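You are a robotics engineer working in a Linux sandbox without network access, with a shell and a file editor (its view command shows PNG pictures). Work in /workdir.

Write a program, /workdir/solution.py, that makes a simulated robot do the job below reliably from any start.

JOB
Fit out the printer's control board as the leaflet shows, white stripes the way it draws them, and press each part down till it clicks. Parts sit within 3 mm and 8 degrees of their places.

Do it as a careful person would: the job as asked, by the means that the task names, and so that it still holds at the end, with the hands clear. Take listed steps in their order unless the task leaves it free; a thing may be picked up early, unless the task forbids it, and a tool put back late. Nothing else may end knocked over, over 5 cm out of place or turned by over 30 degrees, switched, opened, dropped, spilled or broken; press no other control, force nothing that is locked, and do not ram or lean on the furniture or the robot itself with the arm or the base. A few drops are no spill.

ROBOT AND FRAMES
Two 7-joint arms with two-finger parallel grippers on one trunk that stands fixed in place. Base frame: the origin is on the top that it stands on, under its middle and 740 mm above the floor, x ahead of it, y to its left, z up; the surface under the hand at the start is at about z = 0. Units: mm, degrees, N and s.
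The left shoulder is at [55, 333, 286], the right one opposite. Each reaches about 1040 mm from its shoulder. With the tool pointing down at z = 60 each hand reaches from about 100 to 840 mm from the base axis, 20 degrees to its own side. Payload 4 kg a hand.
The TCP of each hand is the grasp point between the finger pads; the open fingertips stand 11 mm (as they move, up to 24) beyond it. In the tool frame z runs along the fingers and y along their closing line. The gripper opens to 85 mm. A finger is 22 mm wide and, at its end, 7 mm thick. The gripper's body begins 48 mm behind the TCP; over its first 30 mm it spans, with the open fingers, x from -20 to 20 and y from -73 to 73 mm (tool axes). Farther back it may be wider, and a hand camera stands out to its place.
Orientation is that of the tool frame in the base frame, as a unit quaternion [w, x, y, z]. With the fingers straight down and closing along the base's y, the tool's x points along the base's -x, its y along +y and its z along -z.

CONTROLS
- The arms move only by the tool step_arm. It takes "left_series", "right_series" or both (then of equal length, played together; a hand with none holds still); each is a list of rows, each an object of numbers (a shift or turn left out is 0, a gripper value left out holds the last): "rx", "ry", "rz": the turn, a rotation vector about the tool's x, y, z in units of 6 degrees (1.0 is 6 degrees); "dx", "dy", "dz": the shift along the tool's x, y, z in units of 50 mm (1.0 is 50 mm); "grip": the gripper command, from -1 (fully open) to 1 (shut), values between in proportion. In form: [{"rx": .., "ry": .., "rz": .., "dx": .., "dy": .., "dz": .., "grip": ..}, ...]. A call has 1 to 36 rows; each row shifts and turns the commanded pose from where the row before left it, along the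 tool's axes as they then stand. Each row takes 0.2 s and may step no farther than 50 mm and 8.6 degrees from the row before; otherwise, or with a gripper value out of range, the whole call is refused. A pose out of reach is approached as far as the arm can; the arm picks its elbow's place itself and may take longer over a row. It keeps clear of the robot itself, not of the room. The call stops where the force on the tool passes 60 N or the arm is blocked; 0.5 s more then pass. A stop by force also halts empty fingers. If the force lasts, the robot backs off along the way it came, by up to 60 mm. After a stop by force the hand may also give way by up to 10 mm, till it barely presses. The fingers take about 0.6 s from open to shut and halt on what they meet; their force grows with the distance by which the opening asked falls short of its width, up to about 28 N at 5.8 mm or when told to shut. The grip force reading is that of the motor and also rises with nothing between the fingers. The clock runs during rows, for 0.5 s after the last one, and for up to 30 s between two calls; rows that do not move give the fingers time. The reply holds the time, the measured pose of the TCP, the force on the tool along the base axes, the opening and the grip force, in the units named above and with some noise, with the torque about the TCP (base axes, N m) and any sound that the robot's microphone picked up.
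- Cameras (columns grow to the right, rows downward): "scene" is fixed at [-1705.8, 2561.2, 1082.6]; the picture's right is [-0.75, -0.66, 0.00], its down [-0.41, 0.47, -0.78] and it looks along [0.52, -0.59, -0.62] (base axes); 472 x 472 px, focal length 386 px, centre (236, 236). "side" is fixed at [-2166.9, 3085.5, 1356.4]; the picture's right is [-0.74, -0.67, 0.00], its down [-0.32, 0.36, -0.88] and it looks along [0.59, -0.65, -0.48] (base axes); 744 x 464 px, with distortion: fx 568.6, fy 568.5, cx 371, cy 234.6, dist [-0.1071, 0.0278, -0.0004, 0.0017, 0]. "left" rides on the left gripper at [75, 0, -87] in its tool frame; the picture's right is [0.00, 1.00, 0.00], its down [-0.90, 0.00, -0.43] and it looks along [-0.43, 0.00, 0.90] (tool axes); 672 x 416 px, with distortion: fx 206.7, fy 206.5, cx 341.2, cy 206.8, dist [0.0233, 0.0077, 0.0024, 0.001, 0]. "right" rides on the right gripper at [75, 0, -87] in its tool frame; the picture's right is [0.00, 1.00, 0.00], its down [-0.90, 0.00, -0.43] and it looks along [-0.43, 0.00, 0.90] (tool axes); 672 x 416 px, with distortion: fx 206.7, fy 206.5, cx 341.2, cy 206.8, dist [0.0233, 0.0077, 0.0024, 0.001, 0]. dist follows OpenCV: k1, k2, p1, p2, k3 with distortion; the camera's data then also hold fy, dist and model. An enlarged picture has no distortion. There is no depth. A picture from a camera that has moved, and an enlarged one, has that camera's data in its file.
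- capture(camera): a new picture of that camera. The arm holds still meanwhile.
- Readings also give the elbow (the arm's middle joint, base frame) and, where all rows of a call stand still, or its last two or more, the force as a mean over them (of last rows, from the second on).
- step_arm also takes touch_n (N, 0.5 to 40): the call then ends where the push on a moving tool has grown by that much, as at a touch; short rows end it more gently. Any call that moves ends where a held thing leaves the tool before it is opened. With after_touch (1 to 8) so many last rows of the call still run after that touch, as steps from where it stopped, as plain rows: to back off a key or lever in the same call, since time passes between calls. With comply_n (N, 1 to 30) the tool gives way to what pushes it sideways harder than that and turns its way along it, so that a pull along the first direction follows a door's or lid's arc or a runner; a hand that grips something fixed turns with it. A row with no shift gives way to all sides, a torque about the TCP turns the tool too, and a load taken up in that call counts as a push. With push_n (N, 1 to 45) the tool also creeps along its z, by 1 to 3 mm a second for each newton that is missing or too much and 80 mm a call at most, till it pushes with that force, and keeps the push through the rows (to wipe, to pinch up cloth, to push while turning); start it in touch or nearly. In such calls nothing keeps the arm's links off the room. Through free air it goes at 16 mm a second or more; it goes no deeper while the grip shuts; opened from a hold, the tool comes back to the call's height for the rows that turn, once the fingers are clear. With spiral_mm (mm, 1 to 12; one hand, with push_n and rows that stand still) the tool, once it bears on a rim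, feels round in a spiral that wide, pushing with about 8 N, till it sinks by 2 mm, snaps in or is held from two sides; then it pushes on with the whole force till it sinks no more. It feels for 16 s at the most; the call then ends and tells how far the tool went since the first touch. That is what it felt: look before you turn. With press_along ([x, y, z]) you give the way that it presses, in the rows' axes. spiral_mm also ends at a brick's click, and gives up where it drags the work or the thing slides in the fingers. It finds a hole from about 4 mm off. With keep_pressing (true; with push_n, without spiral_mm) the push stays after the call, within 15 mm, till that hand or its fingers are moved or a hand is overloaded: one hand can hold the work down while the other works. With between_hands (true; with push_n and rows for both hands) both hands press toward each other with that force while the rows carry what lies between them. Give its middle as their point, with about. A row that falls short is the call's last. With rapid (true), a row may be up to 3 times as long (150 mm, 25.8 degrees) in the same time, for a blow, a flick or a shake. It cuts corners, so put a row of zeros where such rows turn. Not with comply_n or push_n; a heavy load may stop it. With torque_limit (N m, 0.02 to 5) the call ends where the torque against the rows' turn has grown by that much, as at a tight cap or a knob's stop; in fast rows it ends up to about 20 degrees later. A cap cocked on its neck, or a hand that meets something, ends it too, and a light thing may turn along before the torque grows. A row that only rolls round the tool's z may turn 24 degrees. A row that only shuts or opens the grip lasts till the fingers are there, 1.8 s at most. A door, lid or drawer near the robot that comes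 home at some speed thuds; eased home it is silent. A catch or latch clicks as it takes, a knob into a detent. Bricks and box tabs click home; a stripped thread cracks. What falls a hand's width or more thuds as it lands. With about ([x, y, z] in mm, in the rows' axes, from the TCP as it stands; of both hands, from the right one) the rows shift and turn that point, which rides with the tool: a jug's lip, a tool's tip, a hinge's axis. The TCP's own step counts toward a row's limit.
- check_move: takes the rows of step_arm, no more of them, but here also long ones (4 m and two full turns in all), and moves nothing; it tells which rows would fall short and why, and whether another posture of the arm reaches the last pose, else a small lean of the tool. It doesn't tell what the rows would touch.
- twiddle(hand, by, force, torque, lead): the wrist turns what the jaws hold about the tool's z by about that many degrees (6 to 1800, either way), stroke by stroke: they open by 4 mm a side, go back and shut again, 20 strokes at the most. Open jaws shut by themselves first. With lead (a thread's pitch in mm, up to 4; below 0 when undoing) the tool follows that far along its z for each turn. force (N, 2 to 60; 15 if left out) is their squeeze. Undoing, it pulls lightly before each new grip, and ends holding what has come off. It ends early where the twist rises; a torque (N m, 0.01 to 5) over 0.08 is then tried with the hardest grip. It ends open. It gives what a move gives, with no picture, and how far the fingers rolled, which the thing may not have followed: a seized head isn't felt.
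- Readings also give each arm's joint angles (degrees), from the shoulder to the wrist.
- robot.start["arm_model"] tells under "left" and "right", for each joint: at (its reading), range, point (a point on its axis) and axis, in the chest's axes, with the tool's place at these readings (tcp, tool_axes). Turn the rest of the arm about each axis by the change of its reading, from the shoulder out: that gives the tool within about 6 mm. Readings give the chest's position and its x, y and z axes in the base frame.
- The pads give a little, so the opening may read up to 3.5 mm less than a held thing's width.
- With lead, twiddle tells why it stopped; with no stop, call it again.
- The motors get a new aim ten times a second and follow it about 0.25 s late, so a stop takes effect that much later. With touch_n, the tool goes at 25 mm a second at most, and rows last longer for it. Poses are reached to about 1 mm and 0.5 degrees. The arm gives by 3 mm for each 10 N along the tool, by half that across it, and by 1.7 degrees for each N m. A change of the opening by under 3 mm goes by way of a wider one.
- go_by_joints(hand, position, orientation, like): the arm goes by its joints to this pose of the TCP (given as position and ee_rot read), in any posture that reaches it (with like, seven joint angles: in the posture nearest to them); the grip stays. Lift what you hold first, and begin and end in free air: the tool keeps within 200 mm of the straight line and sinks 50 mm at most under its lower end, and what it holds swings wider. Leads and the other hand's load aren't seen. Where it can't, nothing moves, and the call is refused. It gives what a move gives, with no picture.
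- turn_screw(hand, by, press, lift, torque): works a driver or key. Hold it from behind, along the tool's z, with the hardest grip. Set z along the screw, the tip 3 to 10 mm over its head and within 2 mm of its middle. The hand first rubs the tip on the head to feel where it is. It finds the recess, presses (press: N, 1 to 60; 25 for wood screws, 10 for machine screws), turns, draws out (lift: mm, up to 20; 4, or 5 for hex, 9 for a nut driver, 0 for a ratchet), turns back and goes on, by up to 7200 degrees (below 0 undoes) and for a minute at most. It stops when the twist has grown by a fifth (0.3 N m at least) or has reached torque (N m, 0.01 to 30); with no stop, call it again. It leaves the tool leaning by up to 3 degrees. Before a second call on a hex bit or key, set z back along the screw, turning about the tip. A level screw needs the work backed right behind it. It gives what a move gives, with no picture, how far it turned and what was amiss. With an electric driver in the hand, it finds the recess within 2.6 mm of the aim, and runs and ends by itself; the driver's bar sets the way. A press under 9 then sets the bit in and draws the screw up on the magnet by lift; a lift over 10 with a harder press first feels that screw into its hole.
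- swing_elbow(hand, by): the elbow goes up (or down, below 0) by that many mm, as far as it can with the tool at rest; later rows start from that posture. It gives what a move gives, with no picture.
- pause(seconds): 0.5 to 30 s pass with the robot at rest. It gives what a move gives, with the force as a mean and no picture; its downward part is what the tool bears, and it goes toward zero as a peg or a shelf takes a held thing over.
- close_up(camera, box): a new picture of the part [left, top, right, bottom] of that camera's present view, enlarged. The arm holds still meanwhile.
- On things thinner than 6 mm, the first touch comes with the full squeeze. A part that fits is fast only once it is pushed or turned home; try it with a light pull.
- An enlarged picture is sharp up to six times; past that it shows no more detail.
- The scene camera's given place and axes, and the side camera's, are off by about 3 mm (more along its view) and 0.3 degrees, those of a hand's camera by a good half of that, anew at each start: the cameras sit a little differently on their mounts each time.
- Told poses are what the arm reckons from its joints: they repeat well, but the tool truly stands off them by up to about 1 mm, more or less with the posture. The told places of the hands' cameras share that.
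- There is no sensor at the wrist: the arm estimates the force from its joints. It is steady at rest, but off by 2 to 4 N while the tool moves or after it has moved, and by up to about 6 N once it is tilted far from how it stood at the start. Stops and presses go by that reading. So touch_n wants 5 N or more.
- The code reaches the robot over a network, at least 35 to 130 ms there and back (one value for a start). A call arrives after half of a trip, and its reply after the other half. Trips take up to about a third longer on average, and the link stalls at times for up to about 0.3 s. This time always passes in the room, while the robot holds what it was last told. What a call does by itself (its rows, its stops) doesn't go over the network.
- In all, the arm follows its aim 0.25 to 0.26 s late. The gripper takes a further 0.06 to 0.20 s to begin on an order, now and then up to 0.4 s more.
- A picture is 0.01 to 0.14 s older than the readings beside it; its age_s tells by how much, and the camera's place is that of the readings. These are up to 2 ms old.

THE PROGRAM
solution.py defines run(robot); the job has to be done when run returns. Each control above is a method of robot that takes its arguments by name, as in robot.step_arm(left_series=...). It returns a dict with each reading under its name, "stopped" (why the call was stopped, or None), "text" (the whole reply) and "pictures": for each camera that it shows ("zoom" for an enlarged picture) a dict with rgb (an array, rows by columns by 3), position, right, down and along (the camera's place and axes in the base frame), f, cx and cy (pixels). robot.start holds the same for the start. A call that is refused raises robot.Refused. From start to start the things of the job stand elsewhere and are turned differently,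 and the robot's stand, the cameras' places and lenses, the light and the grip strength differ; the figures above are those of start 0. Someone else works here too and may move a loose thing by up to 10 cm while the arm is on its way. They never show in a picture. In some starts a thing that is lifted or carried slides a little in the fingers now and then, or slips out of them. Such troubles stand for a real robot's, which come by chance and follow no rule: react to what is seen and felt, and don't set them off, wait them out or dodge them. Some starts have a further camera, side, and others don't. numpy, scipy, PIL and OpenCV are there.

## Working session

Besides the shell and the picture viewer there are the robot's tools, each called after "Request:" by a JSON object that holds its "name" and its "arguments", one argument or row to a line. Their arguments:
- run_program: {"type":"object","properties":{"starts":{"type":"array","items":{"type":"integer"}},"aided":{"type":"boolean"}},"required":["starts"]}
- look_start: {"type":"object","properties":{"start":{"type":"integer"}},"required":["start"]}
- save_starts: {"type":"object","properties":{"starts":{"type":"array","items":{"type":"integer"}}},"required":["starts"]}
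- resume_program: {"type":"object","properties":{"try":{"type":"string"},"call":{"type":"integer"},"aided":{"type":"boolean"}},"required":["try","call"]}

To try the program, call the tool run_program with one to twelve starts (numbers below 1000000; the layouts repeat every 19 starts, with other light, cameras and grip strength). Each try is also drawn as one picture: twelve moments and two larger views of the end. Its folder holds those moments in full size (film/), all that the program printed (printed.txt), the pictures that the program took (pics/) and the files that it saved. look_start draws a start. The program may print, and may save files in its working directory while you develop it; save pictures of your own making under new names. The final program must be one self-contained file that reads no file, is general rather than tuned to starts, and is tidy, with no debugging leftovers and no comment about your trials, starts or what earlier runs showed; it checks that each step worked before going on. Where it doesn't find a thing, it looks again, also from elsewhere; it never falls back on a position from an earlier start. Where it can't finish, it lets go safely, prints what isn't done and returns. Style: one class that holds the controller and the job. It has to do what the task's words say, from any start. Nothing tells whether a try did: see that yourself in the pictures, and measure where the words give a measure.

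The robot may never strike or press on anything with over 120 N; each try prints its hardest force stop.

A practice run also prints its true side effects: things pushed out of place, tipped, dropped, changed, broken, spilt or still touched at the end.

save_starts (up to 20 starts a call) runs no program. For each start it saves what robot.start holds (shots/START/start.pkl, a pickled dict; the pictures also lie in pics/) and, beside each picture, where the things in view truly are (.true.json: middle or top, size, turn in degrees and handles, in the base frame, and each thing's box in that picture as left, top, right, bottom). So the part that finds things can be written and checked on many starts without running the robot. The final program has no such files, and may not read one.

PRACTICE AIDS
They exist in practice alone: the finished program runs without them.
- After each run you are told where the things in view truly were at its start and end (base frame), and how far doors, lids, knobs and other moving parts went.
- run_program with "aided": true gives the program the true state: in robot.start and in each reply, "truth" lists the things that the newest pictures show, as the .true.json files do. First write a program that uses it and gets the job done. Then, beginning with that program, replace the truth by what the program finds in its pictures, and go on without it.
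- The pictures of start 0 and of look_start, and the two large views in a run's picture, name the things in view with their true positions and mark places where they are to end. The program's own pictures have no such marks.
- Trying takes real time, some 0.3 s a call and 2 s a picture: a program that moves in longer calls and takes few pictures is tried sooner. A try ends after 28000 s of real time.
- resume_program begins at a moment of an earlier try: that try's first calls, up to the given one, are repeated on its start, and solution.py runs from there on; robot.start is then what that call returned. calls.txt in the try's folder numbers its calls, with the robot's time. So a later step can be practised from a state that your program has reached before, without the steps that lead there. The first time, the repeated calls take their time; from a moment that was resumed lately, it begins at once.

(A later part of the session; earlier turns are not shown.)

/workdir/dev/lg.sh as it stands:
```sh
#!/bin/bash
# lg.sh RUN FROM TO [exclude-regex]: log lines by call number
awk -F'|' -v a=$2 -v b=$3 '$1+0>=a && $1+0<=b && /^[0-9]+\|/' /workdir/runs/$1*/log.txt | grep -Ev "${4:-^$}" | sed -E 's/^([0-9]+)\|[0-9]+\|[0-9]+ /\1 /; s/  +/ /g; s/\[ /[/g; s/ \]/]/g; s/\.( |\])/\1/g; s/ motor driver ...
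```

```bash
cd /workdir && cat src/a_geom.py src/b_models.py src/m_motion.py src/n_sight.py
```

```text
import itertools
import math
from types import SimpleNamespace as Record

import cv2
import numpy as np
from scipy import ndimage
from scipy.sparse.csgraph import dijkstra
from scipy.spatial.transform import Rotation

# ------------------------------------------------------------------ geometry
# A pose is a 4 x 4 matrix. Lengths are in mm and angles in degrees.

X, Y, Z = np.eye(3)
CORNERS = np.array(list(itertools.product((0, 1), repeat=3)), bool)


def unit(v):
    v = np.asarray(v, float)
    return v / (np.linalg.norm(v, axis=-1, keepdims=True) + 1e-12)


def turn(axis, degrees):
    return Rotation.from_rotvec(unit(axis) * math.radians(degrees)).as_matrix()


def pose(position=(0, 0, 0), rotation=None):
    result = np.eye(4)
    result[:3, 3] = position
    if rotation is not None:
        result[:3, :3] = rotation
    return result


def inverse(frame):
    return pose(-frame[:3, :3].T @ frame[:3, 3], frame[:3, :3].T)


def carry(frame, points):
    return np.asarray(points, float) @ frame[:3, :3].T + frame[:3, 3]


def lowest(frame, points):
    """The height of the lowest of some points of a frame."""
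    return carry(frame, points)[:, 2].min()


def shifted(frame, by):
    return pose(frame[:3, 3] + by, frame[:3, :3])


def turn_between(a, b):
    """Rotation vector, in base axes, that turns pose a to pose b."""
    return Rotation.from_matrix(b[:3, :3] @ a[:3, :3].T).as_rotvec(degrees=True)


def apart(a, b):
    """Distance and angle between two poses."""
    return np.linalg.norm(b[:3, 3] - a[:3, 3]), np.linalg.norm(turn_between(a, b))


def angle(a, b):
    return math.degrees(math.acos(np.clip(unit(a) @ unit(b), -1, 1)))


def aligning(a, b):
    """The shortest rotation that takes direction a to direction b."""
    axis = np.cross(a, b)
    if np.linalg.norm(axis) < 1e-9:
        axis = np.cross(a, (0.6, 0.0, 0.8))
    return turn(axis, angle(a, b))


def box(paint, width, depth, bottom, top, x=0.0, y=0.0, radius=0.0):
    """A box of a model; a radius below 0 marks one whose edges are not to be measured."""
    return paint, (x - width / 2, y - depth / 2, bottom), (x + width / 2, y + depth / 2, top), radius


def model(boxes):
    paints, low, high, radii = zip(*boxes)
    low, high = np.array(low, float), np.array(high, float)
    return Record(paints=paints, low=low, high=high, radii=np.array(radii, float), boxes=list(boxes),
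                  corners=np.where(CORNERS[None], high[:, None], low[:, None]).reshape(-1, 3),
                  middle=(low.min(0) + high.max(0)) / 2, size=high.max(0) - low.min(0))


def boxes_at(shape, frame):
    """The boxes of a model that stands at a pose, square to the axes."""
    return [(paint, ends.min(0), ends.max(0), radius) for paint, *corners, radius in shape.boxes for ends in [carry(frame, corners)]]


def cast(shape, origin, rays):
    """Where rays first meet a model: distance (inf for a miss), box and face."""
    reciprocal = (1 / np.where(np.abs(rays) < 1e-9, 1e-9, rays)).T[..., None]
    origin = np.reshape(origin, (-1, 3)).T[..., None]
    a, b = (shape.low.T[:, None] - origin) * reciprocal, (shape.high.T[:, None] - origin) * reciprocal
    enter, leave = np.minimum(a, b), np.maximum(a, b).min(0)
    distance = enter.max(0)
    distance[(distance > leave) | (leave < 0)] = np.inf
    which, each = distance.argmin(1), np.arange(len(rays))
    axis = enter[:, each, which].argmax(0)
    return distance[each, which], which, 2 * axis + (rays[each, axis] < 0)

# ------------------------------------------------------------------ the things of the job
# A part's frame has its origin in the middle of the face that it sits on, z up, and is turned like
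# the board's frame when the part is fitted: x to the right and y to the back, as on the leaflet.

PCB_TOP, SOCKET_TOP, PIN_LENGTH = 21.6, 30.6, 6.0


def module(width, length, pins, pitch, row):
    """What motor drivers and the processor share: header, circuit board, stripe and pins."""
    return [box('black', width, length, 0, 4.4), box('own', width, length, 4.4, 6),
            box('white', width - 0.1, 4.35, 6, 6.1, y=length / 2 - 2.2)] + [
        box('brass', 1, 1.7, -PIN_LENGTH, 0, x, (k - (pins - 1) / 2) * pitch, radius=-1)
        for x in (-row, row) for k in range(pins)]


def blades(width, places):
    return [box('brass', 1, width, -PIN_LENGTH + 0.7, 0, x, y) for x, y in places] + [
        box('brass', 0.6, width - 1, -PIN_LENGTH, -PIN_LENGTH + 0.7, x, y, radius=-1) for x, y in places]


def kind(looks, body, extras=(), handles=(), turns=1, entry=PIN_LENGTH):
    """A kind of part.

    looks: what a camera sees; body: where fingers hold it to fit it; extras: what else is in their way;
    handles: other boxes, each with an axis, by which they may move it; turns: its symmetry; entry: how deep it goes in.
    """
    return Record(looks=model(looks), body=model([body]), solid=model([body, *extras]), handles=handles,
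                  turns=[pose(rotation=turn(Z, 360 * k / turns)) for k in range(turns)], entry=entry)


FINS = (-5.55, -1.85, 1.85, 5.55)
BRIDGE_LEGS = [box('own', 14, 35, 0, 33, x) for x in (-72, 72)]
KINDS = {
    'motor driver': kind(
        module(19, 25, 8, 2.75, 6.35) + [box('black', 8, 8, 6, 6.6, y=-2), box('black', 6.8, 6.8, 6.6, 8, y=-2, radius=-1)],
        box('', 19, 25, 0, 6), [box('', 8, 8, 6, 8, y=-2), box('', 13.7, 21, -PIN_LENGTH, 0)]),
    'heat sink': kind(
        [box('own', 13, 13, 0, 4)] + [box('own', 1.9, 1.9, 4, 13, x, y) for x in FINS for y in FINS],
        box('', 13, 13, 0, 13), [], [(box('', 13, 13, 0, 13), 2)], turns=4, entry=2.0),
    'processor module': kind(
        module(22, 42, 14, 2.75, 7.7) + [box('own', 14, 17, 6, 8.3, y=-0.5), box('steel', 14, 17, 8.3, 8.6, y=-0.5)],
        box('', 22, 42, 0, 6), [box('', 14, 17, 6, 8.6, y=-0.5), box('', 16.4, 38, -PIN_LENGTH, 0)]),
    'relay': kind(
        [box('own', 19, 22, 0, 18, radius=0.7)] + blades(5.2, [(x, y) for x in (-5, 5) for y in (-4.4, 4.4)]),
        box('', 19, 22, 0, 18), [box('', 11, 14, -PIN_LENGTH, 0)], [(box('', 6, 8, -PIN_LENGTH, 18), 2)], turns=2),
    'fuse': kind(
        [box('own', 5.3, 19, 0, 12.5, radius=0.6), box('own or white', 5.4, 9, 3, 9.5, radius=-1)]
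        + blades(5.5, [(0, -4.55), (0, 4.55)]),
        box('', 5.3, 19, 0, 12.5), [box('', 1, 14.6, -PIN_LENGTH, 0)], [(box('', 3, 14, -PIN_LENGTH, 12.5), 2)], turns=2),
    'terminal plug': kind(
        [box('own', 16, 16, 0, 17, radius=0.7), box('white', 14.2, 3.3, 17, 17.2, y=-5.7)]
        + [box('black', 4.7, 0.2, 5, 11.1, x, -8) for x in (-3.8, 3.8)]
        + [box('steel', 4.2, 4.2, 17, 17.2, x, 1, radius=-1) for x in (-3.8, 3.8)]
        + blades(6, [(-3.75, 0), (3.75, 0)]),
        box('', 16, 16, 0, 17), [box('', 8.5, 6, -PIN_LENGTH, 0)], [(box('', 8.5, 6, -PIN_LENGTH, 17), 2)]),
    'fan bridge': kind(
        [box('own', 162, 44, 33, 37), box('black', 40, 40, 37, 47), box('black', 30, 30, 32.9, 33, radius=-1)] + BRIDGE_LEGS,
        box('', 162, 44, 33, 37), [box('', 40, 40, 37, 47), *BRIDGE_LEGS],
        [(leg, 0) for leg in BRIDGE_LEGS] + [(box('', 42, 44, 33, 37, x), 1) for x in (-60, 60)], turns=2, entry=19.5),
}

DRIVER_PLACES = {'purple': -48, 'green': -16, 'red': 16, 'orange': 48}

# The leaflet's steps in their order: colour, kind and seat on the board of each part.
STEPS = [
    [(colour, 'motor driver', (x, 30, SOCKET_TOP)) for colour, x in DRIVER_PLACES.items()],
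    [(colour, 'heat sink', (x, 28, SOCKET_TOP + 6)) for colour, x in DRIVER_PLACES.items()],
    [('blue', 'processor module', (0, -27, SOCKET_TOP))],
    [('yellow', 'relay', (36, -27, SOCKET_TOP))],
    [('red', 'fuse', (-62, -27, SOCKET_TOP)), ('blue', 'fuse', (-34, -27, SOCKET_TOP))],
    [('grey', 'terminal plug', (70, -9, SOCKET_TOP)), ('green', 'terminal plug', (70, -42, SOCKET_TOP))],
    [('pale', 'fan bridge', (0, 30, PCB_TOP))],
]
COLOURS = sorted({colour for step in STEPS for colour, _, _ in step})

SOCKETS = [box('black', width, depth, PCB_TOP, SOCKET_TOP, x, y) for width, depth, x, y in (
    *((19, 25, x, 30) for x in DRIVER_PLACES.values()), (7, 20, -62, -27), (7, 20, -34, -27),
    (22, 42, 0, -27), (19, 22, 36, -27), (16, 16, 70, -9), (16, 16, 70, -42))]
PCB = box('lacquer or glare', 176, 120, PCB_TOP - 1.6, PCB_TOP)
BOARD = model([box('plate', 200, 144, 0, 13, radius=-1), PCB, *SOCKETS, box('black', 8, 8, PCB_TOP, 33, -76, -5, radius=-1),
               *(box('brass', 6, 6, PCB_TOP, 41, x, 30, radius=-1) for x in (-73, 73))])
LETTERING = model([box('', width, 4.5, PCB_TOP, PCB_TOP, x, y) for width, x, y in (
    (88, 0, 54), (124, 0, 12.5), (15, -62, -42), (15, -34, -42), (14, 0, -53), (23, 36, -43), (20, 70, -22), (15, 70, -55),
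    *((6, x, y) for x in (-82, 82) for y in (-54, 54)))])


def tray(holders):
    return model([box('tray', 160, 230, 0, 4, radius=-1), *(box('tray', 160, 4, 4, 14, 0, y) for y in (-113, 113)),
                  *(box('tray', 4, 230, 4, 14, x) for x in (-78, 78)),
                  *(box('black', width, depth, 4, 13, x, y) for width, depth, x, y in holders)])


TRAYS = [tray((19, 25, x, y) for x in (-28, 20) for y in (-30, 22)),
         tray([(19, 22, 18, 22), (22, 42, -36, 2), (16, 16, 50, -20), (16, 16, 50, -66), (7, 20, -36, -61), (7, 20, 8, -61)])]

# ------------------------------------------------------------------ the controller and the job

HANDS = ('left', 'right')
OTHER = {'left': 'right', 'right': 'left'}
SIDE = {'left': 1, 'right': -1}
WIDE_OPEN = 85.0
MOST_LEAN = 68.0
HOVER = 45.0
STAGE_COST = 3.0
PLAIN = 0.72
SURVEY_STATIONS = {'left': ((720, 90), (380, 90), (700, -90), (400, -90)),
                   'right': ((-380, -90), (-60, -90), (-420, 90), (-100, 90))}
SURVEY_SHIFTS = ((390, 0), (340, 60), (420, -50))
JOINT_SWEEPS = np.array([1, 1, 0.7, 0.7, 0.4, 0.5, 0.2])
HAND_MARGINS = {'pad': 0.0, 'finger': 2.0, 'palm': 6.0, 'hand': 6.0}


def fixture(boxes, margin, frame=None):
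    return Record(shape=model(boxes or [box('', 1, 1, -2, -1)]), frame=pose() if frame is None else frame, margin=margin)


class BoardFitter:
    """Finds the parts, brings each into a hold that suits its place, and presses it home."""

    def __init__(self, robot):
        self.robot = robot
        self.state = robot.start
        self.arms = {hand: read_arm(robot.start, hand) for hand in HANDS}
        self.aim = {hand: self.tool(hand) for hand in HANDS}
        self.lens = {hand: self.view_from(robot.start['pictures'][hand]) for hand in HANDS}
        self.mount = {hand: inverse(self.tool(hand)) @ self.lens[hand].pose for hand in HANDS}
        self.mount_error = {hand: pose() for hand in HANDS}
        self.held = {hand: None for hand in HANDS}
        self.random = np.random.default_rng(0)
        self.board, self.dropped, self.loosened = None, False, False
        self.parts = [Record(name=f'{colour} {name}', colour=colour, kind=KINDS[name], kind_name=name, step=step,
                             seat=pose(seat), frame=None, not_at=[], sure=True, merit=1.0, fitted=False, turned=pose(),
                             stripe_seen='white' not in KINDS[name].looks.paints, shunned=0.0, staged=0, stuck=0)
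                      for step, entries in enumerate(STEPS) for colour, name, seat in entries]
        for one in KINDS.values():
            one.grasps, one.rests, one.templates = grasps(one), rests(one.solid), templates(one.looks)
        self.anchors, self.trays, self.sounds, self.surveys, self.leniency = {}, [], [], 0, 0.0
        self.ground = np.ones((len(PLAN_Y), len(PLAN_X)), bool)
        self.litter = ~self.ground
        self.bare = self.blobs = self.places = self.lost_at = self.working = None
        self.fixtures = {
            'bench': fixture([box('', 3000, 3000, -50, 0)], -0.5),
            'columns': fixture([box('', 90, 90, 0, 335, *arm.shoulder[:2]) for arm in self.arms.values()], 10.0),
            'mast': fixture([box('', 110, 110, 0, 900, 0)], 10.0),
            'beyond': fixture([box('', 3000, 400, 0, 2000, 0, y) for y in (PLAN_Y[0] - 180, PLAN_Y[-1] + 200)]
                              + [box('', 400, 3000, 0, 2000, -450)], 0.0),
            'unseen': fixture([box('', 900, 3000, 0, 110, 550), box('', 500, 3000, 0, 280, 800)], 10.0)}

    # -------------------------------------------------------------- readings

    def heed(self, reply):
        """Notes the sounds that a reply tells of."""
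        for line in reply['text'].splitlines():
            self.sounds += [sound for sound in ('snap', 'pop') if line.startswith('heard') and sound in line]
            self.loosened |= line.startswith('heard') and 'pop' in line
        return reply

    def tool(self, hand):
        w, x, y, z = self.state[hand + '_ee_rot']
        return pose(self.state[hand + '_position'], Rotation.from_quat((x, y, z, w)).as_matrix())

    def joints(self, hand):
        return np.array(self.state[hand + '_joint angles'], float)

    def gap(self, hand):
        return self.state[hand + '_finger_gap']

    def force(self, hand):
        return np.array(self.state[hand + '_contact_force'], float)

    @staticmethod
    def view_from(picture):
        axes = Rotation.from_matrix(np.transpose([picture['right'], picture['down'], picture['along']])).as_matrix()
        return Record(rgb=np.array(picture['rgb'], np.uint8), pose=pose(picture['position'], axes),
                      fx=picture['f'], fy=picture.get('fy', picture['f']),
                      cx=picture['cx'] - 0.5, cy=picture['cy'] - 0.5, dist=picture.get('dist'))

    def camera(self, hand, tool):
        """The whole view that a hand's camera has at a tool pose."""
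        return Record(**{**vars(self.lens[hand]), 'pose': tool @ self.mount_error[hand] @ self.mount[hand]})

    def zoom(self, hand, window):
        """An enlarged picture of a part of the camera's view."""
        reply = self.heed(self.robot.close_up(camera=hand, box=[int(round(edge)) for edge in window]))
        view = self.view_from(reply['pictures']['zoom'])
        view.tool = pose(self.state[hand + '_position'], view.pose[:3, :3] @ self.mount[hand][:3, :3].T)
        view.hand, view.gap = hand, self.gap(hand)
        view.pose = view.tool @ self.mount_error[hand] @ self.mount[hand]
        return view

    def look_at(self, hand, points):
        """The largest picture that holds all of these points."""
        camera = self.camera(hand, self.tool(hand))
        size = np.array(camera.rgb.shape[1::-1], float)
        pixels = project(camera, points)
        half = size / 2 * np.clip((np.ptp(pixels, axis=0) / size).max(), 1 / 6, 1)
        centre = np.clip((pixels.min(0) + pixels.max(0)) / 2, half, size - half)
        return self.zoom(hand, [*(centre - half), *(centre + half)])

    # -------------------------------------------------------------- keeping clear

    def links(self, hand, angles):
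        _, elbows, wrists = arm_places(self.arms[hand], angles)
        return together([rods(elbows, wrists, 42, 10), rods(0.6 * self.arms[hand].shoulder + 0.4 * elbows, elbows, 45, 10)])

    def arm_bodies(self, hand, angles, gap):
        return together([self.hand_bodies(arm_places(self.arms[hand], angles)[0], gap), self.links(hand, angles)])

    @staticmethod
    def hand_bodies(tools, gap, play=0.0):
        shape = hand_model(gap, play)
        return solids(shape, tools, [HAND_MARGINS[paint] for paint in shape.paints])

    def scenery(self):
        """The trays and the board, each with its pose."""
        return self.trays + ([] if self.board is None else [(BOARD, self.board)])

    def obstacles(self, without=(), idle=None):
        """All that stands in the way, but for some parts; with idle, also that arm as it stands."""
        groups = [solids(thing.shape, thing.frame, thing.margin) for thing in self.fixtures.values()]
        groups += [solids(shape, frame, 0.3) for shape, frame in self.scenery()]
        for part in self.parts:
            if part.frame is not None and part not in without:
                groups.append(solids(part.kind.solid, part.frame, 0.5 if part.fitted else 1.5))
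        return together(groups + [self.idle_arm(idle, self.joints(idle))] if idle else groups)

    def idle_arm(self, hand, angles):
        *arm, margins = self.arm_bodies(hand, angles, self.gap(hand))
        return *arm, margins + 25

    def with_parked_arm(self, hand, obstacles):
        """Some obstacles of a hand, and the other arm as it stands when parked."""
        options, awkward = postures(self.arms[OTHER[hand]], pose(self.parking_place(OTHER[hand]), DOWN))
        return together([obstacles, self.idle_arm(OTHER[hand], options[0, awkward.argmin()])])

    def room(self, hand, angles, obstacles):
        """The room that an arm and its load have in each of some postures."""
        bodies, load = self.arm_bodies(hand, angles, self.gap(hand)), self.held[hand]
        if load:
            bodies = together([bodies, solids(load.part.kind.solid, arm_places(self.arms[hand], angles)[0] @ load.hold, 2.0)])
        return clearance(bodies, obstacles, 14.0)

    def passable(self, hand, start, goal, obstacles):
        """Whether a joint move keeps clear of everything, allowing for tight spots at its two ends."""
        room = self.room(hand, np.linspace(start, goal, 2 + int(abs(goal - start) @ JOINT_SWEEPS / 1.5)), obstacles)
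        ramp = 0.7 * np.arange(len(room)) - 1.5
        return (room >= np.minimum(12.0, np.minimum(room[0] + ramp, room[-1] + ramp[::-1]))).all()

    def waypoints(self, hand, start, goal):
        """Postures through which a way round may lead: above and behind the straight one, and some at random."""
        arm, found = self.arms[hand], []
        for angles in np.linspace(start, goal, 5):
            tool = arm_places(arm, angles)[0][0]
            inward = unit((arm.shoulder - tool[:3, 3]) * (1, 1, 0))
            options, awkward = postures(arm, [
                pose(tool[:3, 3] + lift * Z + pull * inward, rotation) for lift in (30, 70, 140, 220, 320) for pull in (-80, 0, 80, 180)
                for rotation in (tool[:3, :3], aligning(tool[:3, 2], -Z) @ tool[:3, :3])])
            distance = np.where(np.isfinite(awkward), abs(options - angles).sum(2), np.inf)
            found += list(options[np.arange(len(options)), distance.argmin(1)][np.isfinite(distance.min(1))])
        scatter = np.linspace(start, goal, 150) + self.random.normal(size=(150, 7)) * (25, 25, 12, 25, 30, 30, 50)
        return np.vstack([*found, scatter.clip(arm.limits[:, 0] + 10, arm.limits[:, 1] - 10)])

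    def find_route(self, hand, goal):
        """Postures that lead clear of everything from the present one to goal, or None."""
        start, obstacles = self.joints(hand), self.obstacles(idle=OTHER[hand])
        if self.passable(hand, start, goal, obstacles):
            return [start, goal]
        nodes = self.waypoints(hand, start, goal)
        room = self.room(hand, nodes, obstacles)
        nodes, tight = np.vstack([start, goal, nodes[room > 8]]), np.append([0, 0], 14 - room[room > 8])
        lengths = abs(nodes[:, None] - nodes) @ JOINT_SWEEPS + 12 + 3 * (tight[:, None] + tight)
        checked = set()
        while len(checked) < 400:
            before = dijkstra(lengths, indices=1, return_predecessors=True)[1]
            if before[0] < 0:
                break
            route = [0]
            while route[-1] != 1:
                route.append(before[route[-1]])
            for a, b in [leg for leg in zip(route, route[1:]) if leg not in checked]:
                checked.add((a, b))
                if not self.passable(hand, nodes[a], nodes[b], obstacles):
                    lengths[a, b] = lengths[b, a] = 0
                    for near, far in ((a, b), (b, a)):
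                        lengths[near] += 20 * (lengths[near] > 0) * (abs(nodes - nodes[far]) @ JOINT_SWEEPS < 25)
                        lengths[:, near] = lengths[near]
                    break
            else:
                return list(nodes[route])
        return None

    def hops(self, hand, start, goal):
        """Cuts a joint move into pieces over which the tool keeps near its straight line."""
        places = arm_places(self.arms[hand], np.linspace(start, goal, 17))[0][:, :3, 3]
        stray = np.linalg.norm(places - np.linspace(places[0], places[-1], 17), axis=1).max()
        if stray < 120 and places[:, 2].min() > min(places[0, 2], places[-1, 2]) - 25:
            return [goal]
        return self.hops(hand, start, (start + goal) / 2) + self.hops(hand, (start + goal) / 2, goal)

    # -------------------------------------------------------------- moving

    def travel(self, hand, target):
        """Takes the tool through free air to a pose, in a good posture. Tells whether it got there."""
        arm = self.arms[hand]
        options, awkward = postures(arm, target)
        cost = awkward[0] + abs(options[0] - self.joints(hand)).max(1) / 120
        cost[clearance(self.arm_bodies(hand, options[0], self.gap(hand)), self.obstacles(idle=OTHER[hand])) < -1] = np.inf
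        for choice in np.argsort(cost)[:min(3, np.isfinite(cost).sum())]:
            route = self.find_route(hand, options[0, choice])
            if route is None:
                continue
            stops = [stop for a, b in zip(route, route[1:]) if abs(b - a).max() > 1 for stop in self.hops(hand, a, b)]
            tools = [arm_places(arm, stop)[0][0] for stop in stops[:-1]] + [target]
            try:
                return all(self.go_in_pieces(hand, tool, stop) for tool, stop in zip(tools, stops or [route[-1]]))
            except self.robot.Refused:
                continue
        return False

    def go(self, hand, target, like):
        x, y, z, w = Rotation.from_matrix(target[:3, :3]).as_quat().tolist()
        self.state = self.heed(self.robot.go_by_joints(hand=hand, position=target[:3, 3].tolist(),
                                                       orientation=[w, x, y, z], like=like.tolist()))
        return self.arrived(hand, target)

    def go_warily(self, hand, target, like):
        """Goes by joints; where the hand meets something, it goes back and keeps off that place from then on."""
        before, posture = self.tool(hand), self.joints(hand)
        if self.go(hand, target, like):
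            return True
        if 'force' in str(self.state['stopped']) or 'blocked' in str(self.state['stopped']):
            place = self.tool(hand)
            self.go(hand, before, posture)
            if apart(place, before)[0] > 60:
                self.fixtures[f'met {len(self.fixtures)}'] = fixture(hand_model(self.gap(hand)).boxes, 0.0, place)
        return False

    def go_in_pieces(self, hand, target, like, halvings=3):
        """Goes by joints, in two halves where the robot refuses the whole move."""
        try:
            return self.go_warily(hand, target, like)
        except self.robot.Refused:
            if not halvings:
                raise
        middle = (self.joints(hand) + like) / 2
        return (self.go_in_pieces(hand, arm_places(self.arms[hand], middle)[0][0], middle, halvings - 1)
                and self.go_in_pieces(hand, target, like, halvings - 1))

    def arrived(self, hand, target):
        """Keeps track of the pose that the arm is aiming for, and tells whether the move ran through."""
        distance, turned = apart(target, self.tool(hand))
        through = not self.state['stopped'] and distance < 4 + np.linalg.norm(self.force(hand)) and turned < 8
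        self.aim[hand] = target if through else self.tool(hand)
        return through

    def slide(self, hand, target, pace=20.0, **stops):
        """Moves the tool straight to a pose, pace mm a row. Tells whether it got there."""
        start = self.aim[hand]
        distance, turned = apart(start, target)
        count = max(1, math.ceil(distance / pace), math.ceil(turned / 6))
        spin = start[:3, :3].T @ turn_between(start, target) / count
        rows = []
        for k in range(count):
            axes = start[:3, :3] @ Rotation.from_rotvec(k * spin, degrees=True).as_matrix()
            shift = axes.T @ (target[:3, 3] - start[:3, 3]) / count
            rows.append(dict(zip(('dx', 'dy', 'dz', 'rx', 'ry', 'rz'), [*(shift / 50).tolist(), *(spin / 6).tolist()])))
        for first in range(0, count, 36):
            self.state = self.heed(self.robot.step_arm(**{hand + '_series': rows[first:first + 36]}, **stops))
            if self.state['stopped']:
                break
        return self.arrived(hand, target)

    def set_gap(self, hand, gap):
        grip = float(np.clip(1 - 2 * gap / WIDE_OPEN, -1, 1))
        self.state = self.heed(self.robot.step_arm(**{hand + '_series': [{'grip': grip}]}))

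    def parking_place(self, hand):
        return self.arms[hand].shoulder * (1, 1, 0) + (0, SIDE[hand] * 290, 330)

    def park(self, hand):
        """Takes an arm out to its own side, where the other has the bench to itself."""
        place = self.parking_place(hand)
        if np.linalg.norm(self.tool(hand)[:3, 3] - place) < 30:
            return
        targets = [pose(place, turn(Z, yaw) @ DOWN) for yaw in range(0, 360, 30)]
        options, awkward = postures(self.arms[hand], targets)
        cost = (awkward + abs(options - self.joints(hand)).sum(2) / 100).min(1)
        for _ in range(3):
            if any(self.travel(hand, targets[k]) for k in np.argsort(cost)[:3]):
                break
            self.slide(hand, self.backed_off(self.aim[hand], 60), 10, touch_n=10)

    def use(self, hand):
        """Makes way for a hand."""
        if self.working != hand:
            self.park(OTHER[hand])
            self.working = hand

    # -------------------------------------------------------------- looking

    def calibrate(self, hand):
        """Finds how the camera truly sits on its mount from where it sees the open finger pads."""
        half, tip, tool = 42.6, fingertip(85.2), self.tool(hand)
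        edges = np.array([[(11, half + 1, tip - 2.1), (11, half + 6, tip - 2.1)], [(-6, half, tip), (6, half, tip)]]
                         + [[(11, half + y, tip - 7), (11, half + y, tip - 23)] for y in (2.15, 7.25)])
        pads = [edges * (1, side, 1) + (-0.87, 0, 0.35) for side in (-1, 1)]
        self.mount_error[hand] = pose()
        views = [self.look_at(hand, carry(tool, pad.mean((0, 1)) + 22 * (CORNERS - 0.5))) for pad in pads]
        offset = np.zeros(3)
        for step in (0.8, 0.25, 0.06):
            offsets = offset + step * np.array(list(itertools.product(range(-7, 8), repeat=3)))
            support = sum(line_support(view, carry(view.tool, pad + offsets[:, None, None]), max(1, 5 * step)).sum(1)
                          for view, pad in zip(views, pads))
            offset = offsets[support.argmax()]
        self.mount_error[hand] = pose(-offset)
```

```bash
cd /workdir && cat dev/t4.py dev/t_lib.py dev/t_drop.py dev/z_run.py dev/od.py dev/o_ident.py dev/o_v.py dev/build.sh; ls runs | tail -20
```

```text
def traced(name,fmt):
    fn=getattr(BoardFitter,name)
    def call(s,*a,**k):
        t0=time.time(); r=fn(s,*a,**k); m=fmt(s,r,*a,**k)
        if m: s.log(name,m,*(['(%.0fs)'%(time.time()-t0)] if time.time()-t0>8 else []))
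        return r
    setattr(Dev,name,call)
def gdesc(p,g):
    T=p.kind.grasps.tools[g]; return 'w%.0f lean%.0f c%.1f'%(p.kind.grasps.widths[g],math.degrees(math.atan2(T[2,0],-T[2,2])),p.kind.grasps.costs[g])
def dd(A,B): return '%s %s'%((B-A)[:3,3].round(1),turn_between(A,B).round(1))
def _vo(s,hand,part,frame):
    v=BoardFitter.view_of(s,hand,part,frame); v.rec.update(part=part.name,prior=frame,fit=frame,scene=s.scene(),held=s.held[hand] and s.held[hand].taken); return v
Dev.view_of=_vo
def f_sight(s,r,hand,part,frame,*a):
    s.out[-1]['fit']=r.frame; return 'd%s f%.2f c%.2f%s'%(dd(frame,r.frame),r.firm,r.colours,'' if r.stripe_seen else ' nostripe')
traced('sight',f_sight)
def _ch(s,hand):
    L=s.held[hand]; b=L and L.taken; r=BoardFitter.check_hold(s,hand)
    if s.held[hand]: s.out[-1]['fit']=s.tool(hand)@L.hold; s.log('hold',r,dd(b,L.hold),'f%.2f'%L.firm,'' if L.part.stripe_seen else 'nostripe',L.part.name if not r else '')
    return r
Dev.check_hold=_ch
traced('press_in',lambda s,r,hand,seated,e:'%s at %s %s'%(r,(s.tool(hand)-seated)[:3,3].round(1),[l[:200] for l in s.state['text'].split('\n') if 'spiral' in l or 'felt' in l]))
traced('bring_tips',lambda s,r,t,g,c:'%s n%d %s'%(r[0],np.isfinite(c).sum(),r[0] and 'at %s z%s y%s gap %.0f'%(r[1][:3,3].round(1),r[1][:3,2],r[1][:3,1],s.gap(r[0]))))
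traced('pushers',lambda s,r,p,h,l:'heading %d length %d best %.1f'%(h,l,r[2].min()))
traced('read_stripe',lambda s,r,p:'%s %s'%(p.name,p.stripe_seen))
traced('in_the_way',lambda s,r,p:r and r.name)
traced('nudge',lambda s,r,p:p.name)
traced('press_home',lambda s,r,*a:str(r))
def _cs(s,hand,part,clicked):
    n=len(s.out); BoardFitter.check_seat(s,hand,part,clicked); seat=s.board@part.seat@part.turned; F=LAST['r'][0]; s.out[n]['fit']=F
    s.log('seat',clicked,part.fitted,dd(seat,F),'f%.2f'%LAST['f'])
Dev.check_seat=_cs
_firm=firmness
def firmness(*a,**k):
    LAST['f']=r=_firm(*a,**k); return r
traced('plan',lambda s,r,part,*a,**k:'%s %s'%(part.name,r and '%s %s cost %.1f %s'%(r.hand,gdesc(part,r.grasp),r.cost,'SEAT' if r.stage is None else 'STAGE '+s.desc(part,r.stage))))
traced('travel',lambda s,r,hand,t:not r and 'FAILED %s %s z%s x%s from %s'%(hand,t[:3,3].round(),t[:3,2].round(2),t[:3,0].round(2),s.joints(hand).round()))
traced('set_gap',lambda s,r,hand,g:g==0 and 'gap %.1f force %.0f F%s'%(s.gap(hand),s.state[hand+'_finger_force'],s.force(hand)))
traced('slide',lambda s,r,hand,t,pace=20,**k:(pace<=3 or not r) and '%s z%.1f err%s F%s %s'%(r,t[2,3],(s.tool(hand)-t)[:3,3].round(1),s.force(hand).round(),s.state['stopped'] or ''))
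traced('find_board',lambda s,r,hand:'%s %s'%(r,s.board[:3,3]))
traced('survey',lambda s,r:'missing %s'%[p.name for p in s.parts if p.frame is None])
traced('look_again',lambda s,r,p:'%s %s'%(p.name,p.frame is not None))
traced('shun',lambda s,r,*a:'x') if 0 else 0
def _fit(s,p):
    s.log('=====',p.name,p.frame is not None and s.desc(p,p.frame)); r=BoardFitter.fit(s,p); s.log('FITTED' if r else 'NOT FITTED',p.name); s.save()
    if not r:
        for _ in range(5):
            if s.still_held(s.working): s.put_aside(s.working)
    if not r: s.failed.append(p.name); s.parts=[q for q in s.parts if q is not p]; s.lost.append(p)
    return True
Dev.fit=_fit
_refine=refine; LAST={}
def refine(*a,**k):
    LAST['r']=r=_refine(*a,**k); return r
def _cb(s,hand,point,size):
    B=s.board; r=BoardFitter.check_board(s,hand,point,size); F,sup=LAST['r']; s.out[-1].update(prior=B,board=F,scene=s.scene(),held=s.held[hand] and s.held[hand].hold)
    s.log('board',r,(carry(F@inverse(B),point)-point).round(1),'yaw %.2f z%.1f s%.2f'%(turn_between(B,F)[2],F[2,3],sup)); return r
Dev.check_board=_cb
traced('review',lambda s,r:'done')
def body(f):
    f.work(); f.clear_up(); f.log('END',f.failed); print('not fitted',f.failed)

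import pickle,time,traceback
np.set_printoptions(precision=2,suppress=True,linewidth=170)
def tname(p): return {'blue processor module':'processor module','yellow relay':'bed relay','pale fan bridge':'fan bridge'}.get(p.name,p.name)
class Dev(BoardFitter):
    def __init__(s,robot):
        s.L=open('log.txt','w'); s.B=open('views.bin','wb'); s.t0=time.time(); s.out=[]; s.T={}; s.n=0; s.failed=[]; s.lost=[]
        super().__init__(robot); s.note(robot.start); s.all=list(s.parts)
        for name in ('close_up','step_arm','go_by_joints','pause'): s.wrap(name)
    def wrap(s,name):
        fn=getattr(s.robot,name)
        def call(**k):
            s.n+=1
            try: r=fn(**k)
            except s.robot.Refused as e: s.log('   REFUSED',name,str(e)[:200]); raise
            s.note(r); heard=[l for l in r['text'].split('\n') if l.startswith('heard')]
            if heard or (r.get('stopped') and 'touch' not in str(r['stopped'])): s.log('   !',name,r.get('stopped'),heard)
            return r
        setattr(s.robot,name,call)
    def note(s,r):
        for t in r.get('truth',[]): s.T[t['name']]=t
    def log(s,*a): print('%d|%.0f|%.0f'%(s.n,s.state['time'],time.time()-s.t0),*a,file=s.L,flush=True)
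    def st(s,hand,tag=''):
        r=s.state; s.log(tag,'p',s.tool(hand)[:3,3],'F',s.force(hand),'gap',s.gap(hand),r[hand+'_finger_force'],r['stopped'])
    def zoom(s,hand,window):
        v=super().zoom(hand,window); d=dict(vars(v)); b=cv2.imencode('.png',v.rgb)[1].tobytes(); d['rgb']=(s.B.tell(),len(b)); s.B.write(b); s.B.flush(); d['call']=s.n; s.out.append(d); v.rec=d; return v
    def scene(s): return dict(board=s.board,trays=s.trays,fixtures=dict(s.fixtures),anchors=dict(s.anchors),ground=s.ground,frames=[p.frame for p in s.all],fitted=[getattr(p,'turned',None) if p.fitted else None for p in s.all])
    def save(s): pickle.dump(dict(views=s.out,truth=s.T,start={k:v for k,v in s.robot.start.items() if k!='pictures'},scene=s.scene(),bare=s.bare),open('data.pkl','wb'))
    def part(s,name): return next(p for p in s.parts if p.name==name)
    def desc(s,p,F):
        return '%s c%s up%s yaw%.0f'%(p.name,carry(F,p.kind.looks.middle).round(1),F[2,:3].round(2),math.degrees(math.atan2(F[1,0],F[0,0])))
    def identify(s,view,point,parts,hints):
        A=super().identify(view,point,parts,hints); view.rec.update(point=point,parts=[p.name for p in parts],scene=s.scene(),answers=[(a.part.name,a.frame,a.merit) for a in A])
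        if not A: s.log('identify',point.round(),'nothing'); return A
        a=A[0]; o=next((b for b in A if b.part is not a.part),None); q=next((b for b in A if b.part is a.part and min(apart(a.frame@t,b.frame)[1] for t in a.part.kind.turns)>20),None)
        s.log('identify',view.hand,point.round(),s.desc(a.part,a.frame),'m %.2f s %.2f'%(a.merit,a.support),'| other',o and '%s %.2f'%(o.part.name,o.merit),'| alt',q and '%.2f'%q.merit); return A
def run(robot):
    f=Dev(robot)
    try: body(f)
    except Exception: f.log(traceback.format_exc()); print('EXC')
    finally: f.save()
# practice only: lets some parts fall over the board, to exercise the recovery
RATE=0.15
def _ins(s,hand,turned):
    L=s.held[hand]; p=L.part
    if not hasattr(s,'rng'): s.rng=np.random.default_rng(int(abs(s.robot.start['right_position'][0]*10+s.robot.start['left_position'][1]*1000)))
    if not hasattr(p,'tested'):
        p.tested=True
        if s.rng.random()<RATE:
            spot=(s.rng.uniform(-85,85),s.rng.uniform(-60,50),p.seat[2,3]+s.rng.uniform(40,60))
            if s.travel(hand,s.board@pose(spot)@turned@inverse(L.hold)):
                s.log('TESTDROP',p.name,np.round(spot)); s.set_gap(hand,L.width+25); s.slide(hand,shifted(s.aim[hand],10*Z)); s.set_gap(hand,0); return
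    BoardFitter.insert(s,hand,turned)
Dev.insert=_ins


def run(robot):
    fitter = BoardFitter(robot)
    for stage in (fitter.work, fitter.clear_up):
        try:
            stage()
        except Exception as trouble:
            print(f'Had to break off: {trouble!r}')
    left = [part.name for part in fitter.parts if not part.fitted]
    print('Not fitted: ' + ', '.join(left) + '.' if left else 'All parts are fitted and have clicked.')
exec(open('/workdir/dev/dv.py').read())
exec(open('/workdir/dev/truths.py').read())
def tname(p): return {'blue processor module':'processor module','yellow relay':'bed relay','pale fan bridge':'fan bridge'}.get(p.name,p.name)
class Fake: Refused=Exception
_F={}
def fitter(d):
    if 'f' not in _F:
        r=Fake(); r.start=load('/workdir/runs/010_start19/survey.pkl')['start']; _F['f']=BoardFitter(r)
    f=_F['f']; f.state=d['start']; f.bare=d.get('bare'); f.blobs=~f.bare; f.places=np.stack(np.meshgrid(PLAN_X, PLAN_Y, 6.0), -1)[:, :, 0]
    if 'anchors' not in d['scene']: f.anchors={h:anchor_colours([unpack(r) for r in d['views'] if r['fx']<700 and r['hand']==h][:16]) for h in HANDS}
    return f
def setscene(f,s):
    f.board,f.trays,f.fixtures=s['board'],s['trays'],dict(s['fixtures']); f.anchors=s.get('anchors',f.anchors); f.ground=s.get('ground',f.ground)
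    for p,F,t in zip(f.parts,s['frames'],s['fitted']): p.frame=F; p.fitted=t is not None; p.turned=t
def rd(run):
    path=glob.glob(f'/workdir/runs/{run}*/data.pkl')[0]; d=load(path)
    for r in d['views']:
        if isinstance(r['rgb'],tuple): r['rgb']=(path.replace('data.pkl','views.bin'),*r['rgb'])
    if run[:3]<='019':
        for s in [d['scene']]+[r['scene'] for r in d['views'] if 'scene' in r]:
            for k in ('frames','fitted'): s[k][10],s[k][11]=s[k][11],s[k][10]
    return d
def bgr(v,g=1): return np.clip(v.rgb[...,::-1]*float(g),0,255).astype(np.uint8)
def compare(run):
    d=rd(run); f=fitter(d); setscene(f,d['scene']); T=TRUTHS[int(run.split('start')[1])%19][2]
    for p in f.parts:
        t=T[tname(p)]
        if p.frame is None: print(run,'MISSING',p.name,t['centre'],t['tilt']); continue
        e=carry(p.frame,p.kind.looks.middle)-t['centre']; tilt=angle(p.frame[:3,2],Z); yaw=(math.degrees(math.atan2(p.frame[1,0],p.frame[0,0]))-t['yaw']); sy=360/len(p.kind.turns); yaw=(yaw+sy/2)%sy-sy/2
        if np.linalg.norm(e)>3.5 or abs(tilt-t['tilt'])>5 or (t['tilt']<45 and abs(yaw)>4): print(run,p.name,t['centre'],'err',e.round(1),'tilt %.1f/%d yaw %.1f'%(tilt,t['tilt'],yaw))
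exec(open('/workdir/dev/od.py').read())
import time
for a in sys.argv[1:]:
    run,calls=a.split(':'); d=rd(run); f=fitter(d); P={p.name:p for p in f.parts}
    for r in d['views']:
        if 'answers' in r and (calls=='all' or str(r['call']) in calls.split(',')):
            setscene(f,r['scene']); parts=[P[n] for n in r['parts']]
            for p in f.parts: p.last=None
            v=f.explain(unpack(r),parts); t0=time.time(); A=f.identify(v,r["point"],parts,[]); o=r['answers'][0] if r['answers'] else None
            a=A[0] if A else None
            ds=lambda n,F,m:'%s %s up%s m%.2f'%(n,carry(F,P[n].kind.looks.middle).round(1),F[2,:3].round(2),m)
            same=(a is None or a.merit<.45) and (o is None or o[2]<.45) or (a and o and a.part.name==o[0] and apart(a.frame,o[1])[0]<1 and min(apart(a.frame@t,o[1])[1] for t in a.part.kind.turns)<4 and abs(a.merit-o[2])<.05)
            if calls!='all' or not same: print(run[-2:],r['call'],'WAS',o and ds(*o),'NOW',a and ds(a.part.name,a.frame,a.merit),'%.1fs'%(time.time()-t0),flush=True)
# o_v.py [-u] RUN:calls ... : examine views with the best answer (and the 'usual' mask with -u)
exec(open('/workdir/dev/od.py').read())
U='-u' in sys.argv; ims=[]
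for a in [a for a in sys.argv[1:] if a!='-u']:
    run,calls=a.split(':'); d=rd(run); f=fitter(d); P={p.name:p for p in f.parts}
    for r in d['views']:
        if str(r['call']) in calls.split(','):
            v=unpack(r); items=[]
            if r.get('answers'): items=[(P[r['answers'][0][0]].kind.looks,r['answers'][0][1])]
            elif 'fit' in r: items=[(P[r['part']].kind.looks,r['fit'])]
            ims.append(cv2.resize(draw(v,items,gain=1.15) if items else bgr(v,1.15),(470,291),interpolation=cv2.INTER_AREA))
            if U:
                setscene(f,r['scene']); v=f.explain(v,[P[n] for n in r.get('parts',[r.get('part')])]); ims.append(cv2.resize(cv2.cvtColor((np.nan_to_num(v.usual,nan=.5)*255).astype(np.uint8),cv2.COLOR_GRAY2BGR),(470,291),interpolation=cv2.INTER_AREA))
mont(ims,'pics/m.png',min(len(ims),4 if U else 3),1)
#!/bin/bash
# build.sh [dev files...]  -> solution.py
cd /workdir; cat src/[a-z]_*.py > solution.py; for f in "$@"; do cat dev/$f >> solution.py; done; python3 -m py_compile solution.py && python3 -c "import solution" && echo BUILT
022_start81
023_start81
024_start78
024_start81
025_start104
025_start107
025_start108
025_start110
025_start112
025_start95
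025_start96
025_start99
026_start116
026_start117
026_start119
026_start121
026_start124
026_start125
026_start128
026_start132
```

```bash
cd /workdir && W=170 dev/lg.sh 026_start121 415 760 'slide True|hold True|set_gap|press_in True|snap|board True|seat True True|! step_arm stopped|sight d|REFUSED|340 855|390 795' | head -90; python3 dev/o_v.py -u 026_start124:471
```

```text
415 plan greenS left w13 lean0 c1.1 cost 1.1 SEAT
416 TESTDROP greenS [42 32 90]
422 identify [486 -106 30] nothing
422 travel FAILED left [420 745 430] z[0 0 -1] x[0 -1 0] from [50 59 0 46 8 84 39]
470 identify [524 -44 6] nothing
474 identify [606 204 6] nothing
476 identify [628 214 6] nothing
480 identify [528 -462 6] nothing
484 identify [530 -510 6] nothing
488 identify [510 -520 6] nothing
488 travel FAILED right [488 -447 56] z[0 -0.77 -0.64] x[0 -0.64 0.77] from [21 50 2 100 52 64 -147]
490 identify [488 -522 6] nothing
494 identify [418 -734 6] nothing
496 identify [386 -722 6] nothing
498 identify [380 -744 6] nothing
502 identify [528 -488 6] nothing
502 survey missing ['greenS'] (147s)
525 travel FAILED left [390 795 430] z[0 0 -1] x[0 -1 0] from [-77 -3 13 105 0 78 -90]
547 identify left [516 -48 30] greenS c[527.4 -47 19.7] up[-0.49 -0.06 -0.87] yaw6 m 0.79 s 0.65 | other None | alt 0.71
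547 survey missing [] (99s)
547 plan greenS None
549 identify left [528 -47 19] greenS c[527.4 -47.4 19.8] up[-0.49 0 -0.87] yaw1 m 0.88 s 0.86 | other None | alt 0.72
549 look_again greenS True
549 plan greenS None
549 pushers heading 120 length 15 best inf
549 bring_tips None n0 None
549 pushers heading 240 length 15 best inf
549 bring_tips None n0 None
549 pushers heading 270 length 30 best inf
549 bring_tips None n0 None
549 pushers heading 240 length 24 best inf
549 bring_tips None n0 None
549 pushers heading 90 length 30 best inf
549 bring_tips None n0 None
549 pushers heading 270 length 15 best inf
549 bring_tips None n0 None
549 pushers heading 120 length 24 best inf
549 bring_tips None n0 None
549 pushers heading 210 length 12 best inf
549 bring_tips None n0 None
549 pushers heading 180 length 12 best inf
549 bring_tips None n0 None
549 pushers heading 90 length 15 best 5.8
553 bring_tips left n2 at [513.8 -67.2 49.3] z[0.5 0 -0.87] y[-0.87 0 -0.5] gap 0 (15s)
559 nudge greenS (42s)
562 identify left [528 -33 19] greenS c[526.9 -33.1 20.6] up[-0.43 0.09 -0.9] yaw-14 m 0.93 s 0.86 | other None | alt 0.74
562 look_again greenS True (8s)
562 plan greenS None
562 pushers heading 240 length 24 best inf
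562 bring_tips None n0 None
562 pushers heading 270 length 30 best inf
562 bring_tips None n0 None
562 pushers heading 90 length 30 best inf
562 bring_tips None n0 None
562 pushers heading 90 length 15 best inf
562 bring_tips None n0 None
562 pushers heading 120 length 24 best inf
562 bring_tips None n0 None
562 pushers heading 270 length 15 best inf
562 bring_tips None n0 None
562 pushers heading 210 length 12 best inf
562 bring_tips None n0 None
562 pushers heading 240 length 15 best inf
562 bring_tips None n0 None
562 pushers heading 150 length 12 best inf
562 bring_tips None n0 None
562 pushers heading 180 length 12 best inf
562 bring_tips None n0 None
562 pushers heading 120 length 15 best inf
562 bring_tips None n0 None
562 nudge greenS (23s)
564 identify left [528 -33 19] greenS c[526.8 -33.1 20.7] up[-0.44 0.11 -0.89] yaw-15 m 0.94 s 0.88 | other None | alt 0.71
564 look_again greenS True (15s)
564 plan greenS None
564 pushers heading 270 length 30 best inf
564 bring_tips None n0 None
564 pushers heading 90 length 30 best inf
564 bring_tips None n0 None
564 pushers heading 240 length 15 best inf
564 bring_tips None n0 None
564 pushers heading 120 length 24 best inf
564 bring_tips None n0 None
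564 pushers heading 180 length 12 best inf
564 bring_tips None n0 None
564 pushers heading 240 length 24 best inf
564 bring_tips None n0 None
564 pushers heading 120 length 15 best inf
564 bring_tips None n0 None
564 pushers heading 270 length 15 best inf
564 bring_tips None n0 None
```

View /workdir/pics/m.png

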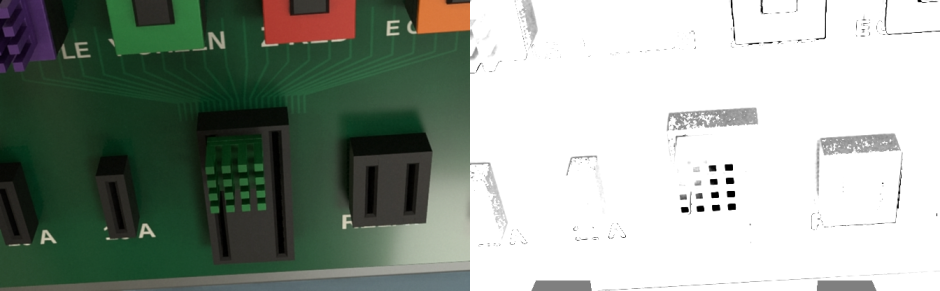

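```bash
cd /workdir && W=150 dev/lg.sh 026_start121 565 760 'slide True|hold True|set_gap|press_in True|snap|board True|seat True True|! step_arm stopped|sight d|REFUSED|340 855|390 795|best inf|None n0' | head -70
```

```text
566 identify left [528 -33 19] greenS c[526.8 -33.1 20.7] up[-0.44 0.11 -0.89] yaw-15 m 0.93 s 0.87 | other None | alt 0.70
566 look_again greenS True (17s)
566 plan greenS None
566 nudge greenS (26s)
568 identify left [528 -33 19] greenS c[526.4 -33.3 21.4] up[-0.42 0.09 -0.9] yaw-14 m 0.92 s 0.85 | other None | alt 0.74
568 look_again greenS True (16s)
568 plan greenS None
568 pushers heading 90 length 15 best 5.6
573 bring_tips left n4 at [516.4 -51 54.2] z[0.5 0.43 -0.75] y[-0.87 0.25 -0.43] gap 0 (19s)
579 nudge greenS (66s)
582 identify left [526 -18 21] greenS c[522.4 -32.9 20.3] up[0 0 -1] yaw77 m 0.89 s 0.82 | other None | alt 0.78
582 look_again greenS True
582 plan greenS None
582 pushers heading 270 length 30 best 3.5
585 bring_tips left n7 at [514.4 -14.9 47.8] z[0 0 -1] y[0 1 0] gap 0 (8s)
591 nudge greenS (25s)
593 identify [522 -63 20] nothing
593 look_again greenS False
593 travel FAILED left [340 855 430] z[0 0 -1] x[0 -1 0] from [45 44 -1 80 13 48 127]
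638 identify right [516 -58 30] greenS c[521.6 -59 20.2] up[0 0 -1] yaw89 m 0.90 s 0.82 | other None | alt 0.81
638 survey missing [] (105s)
638 plan greenS None
638 pushers heading 270 length 15 best 3.4
642 bring_tips right n14 at [513.6 -43.1 47.5] z[0 0 -1] y[0 1 0] gap 0 (15s)
648 nudge greenS (29s)
650 identify right [522 -74 20] greenS c[522.4 -73.1 20.2] up[0 0 -1] yaw90 m 0.98 s 0.95 | other None | alt 0.73
650 look_again greenS True
650 plan greenS None
650 pushers heading 270 length 15 best 3.6
653 bring_tips right n13 at [514.5 -57.1 47.6] z[0 0 -1] y[0 1 0] gap 0
659 nudge greenS (21s)
661 identify [523 -88 20] nothing
661 look_again greenS False
685 travel FAILED left [420 745 430] z[0 0 -1] x[0 -1 0] from [-83 -3 7 105 0 78 -90]
707 identify [522 -84 6] nothing
710 identify [530 18 6] nothing
714 identify [606 204 6] nothing
716 identify [626 214 6] nothing
721 identify [528 -462 6] nothing
725 identify [530 -510 6] nothing
729 identify [372 -708 6] nothing
733 identify [510 -520 6] nothing
733 travel FAILED right [488 -447 56] z[0 -0.77 -0.64] x[0 -0.64 0.77] from [20 50 0 100 53 65 -148]
735 identify [488 -522 6] nothing
737 identify [434 -482 6] nothing
742 identify [416 -722 6] nothing
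744 identify [418 -744 6] nothing
744 survey missing ['greenS'] (150s)
744 NOT FITTED greenS
744 ===== redS redS c[406.3 70.8 6.5] up[0 0 1] yaw-135
744 plan redS right w13 lean0 c1.1 cost 1.1 SEAT
755 plan redS right w13 lean0 c1.1 cost 1.1 SEAT
```

```bash
cd /workdir && python3 dev/o_v.py -u 026_start121:422,470,593,650,661,707
```

```text
(no output)
```

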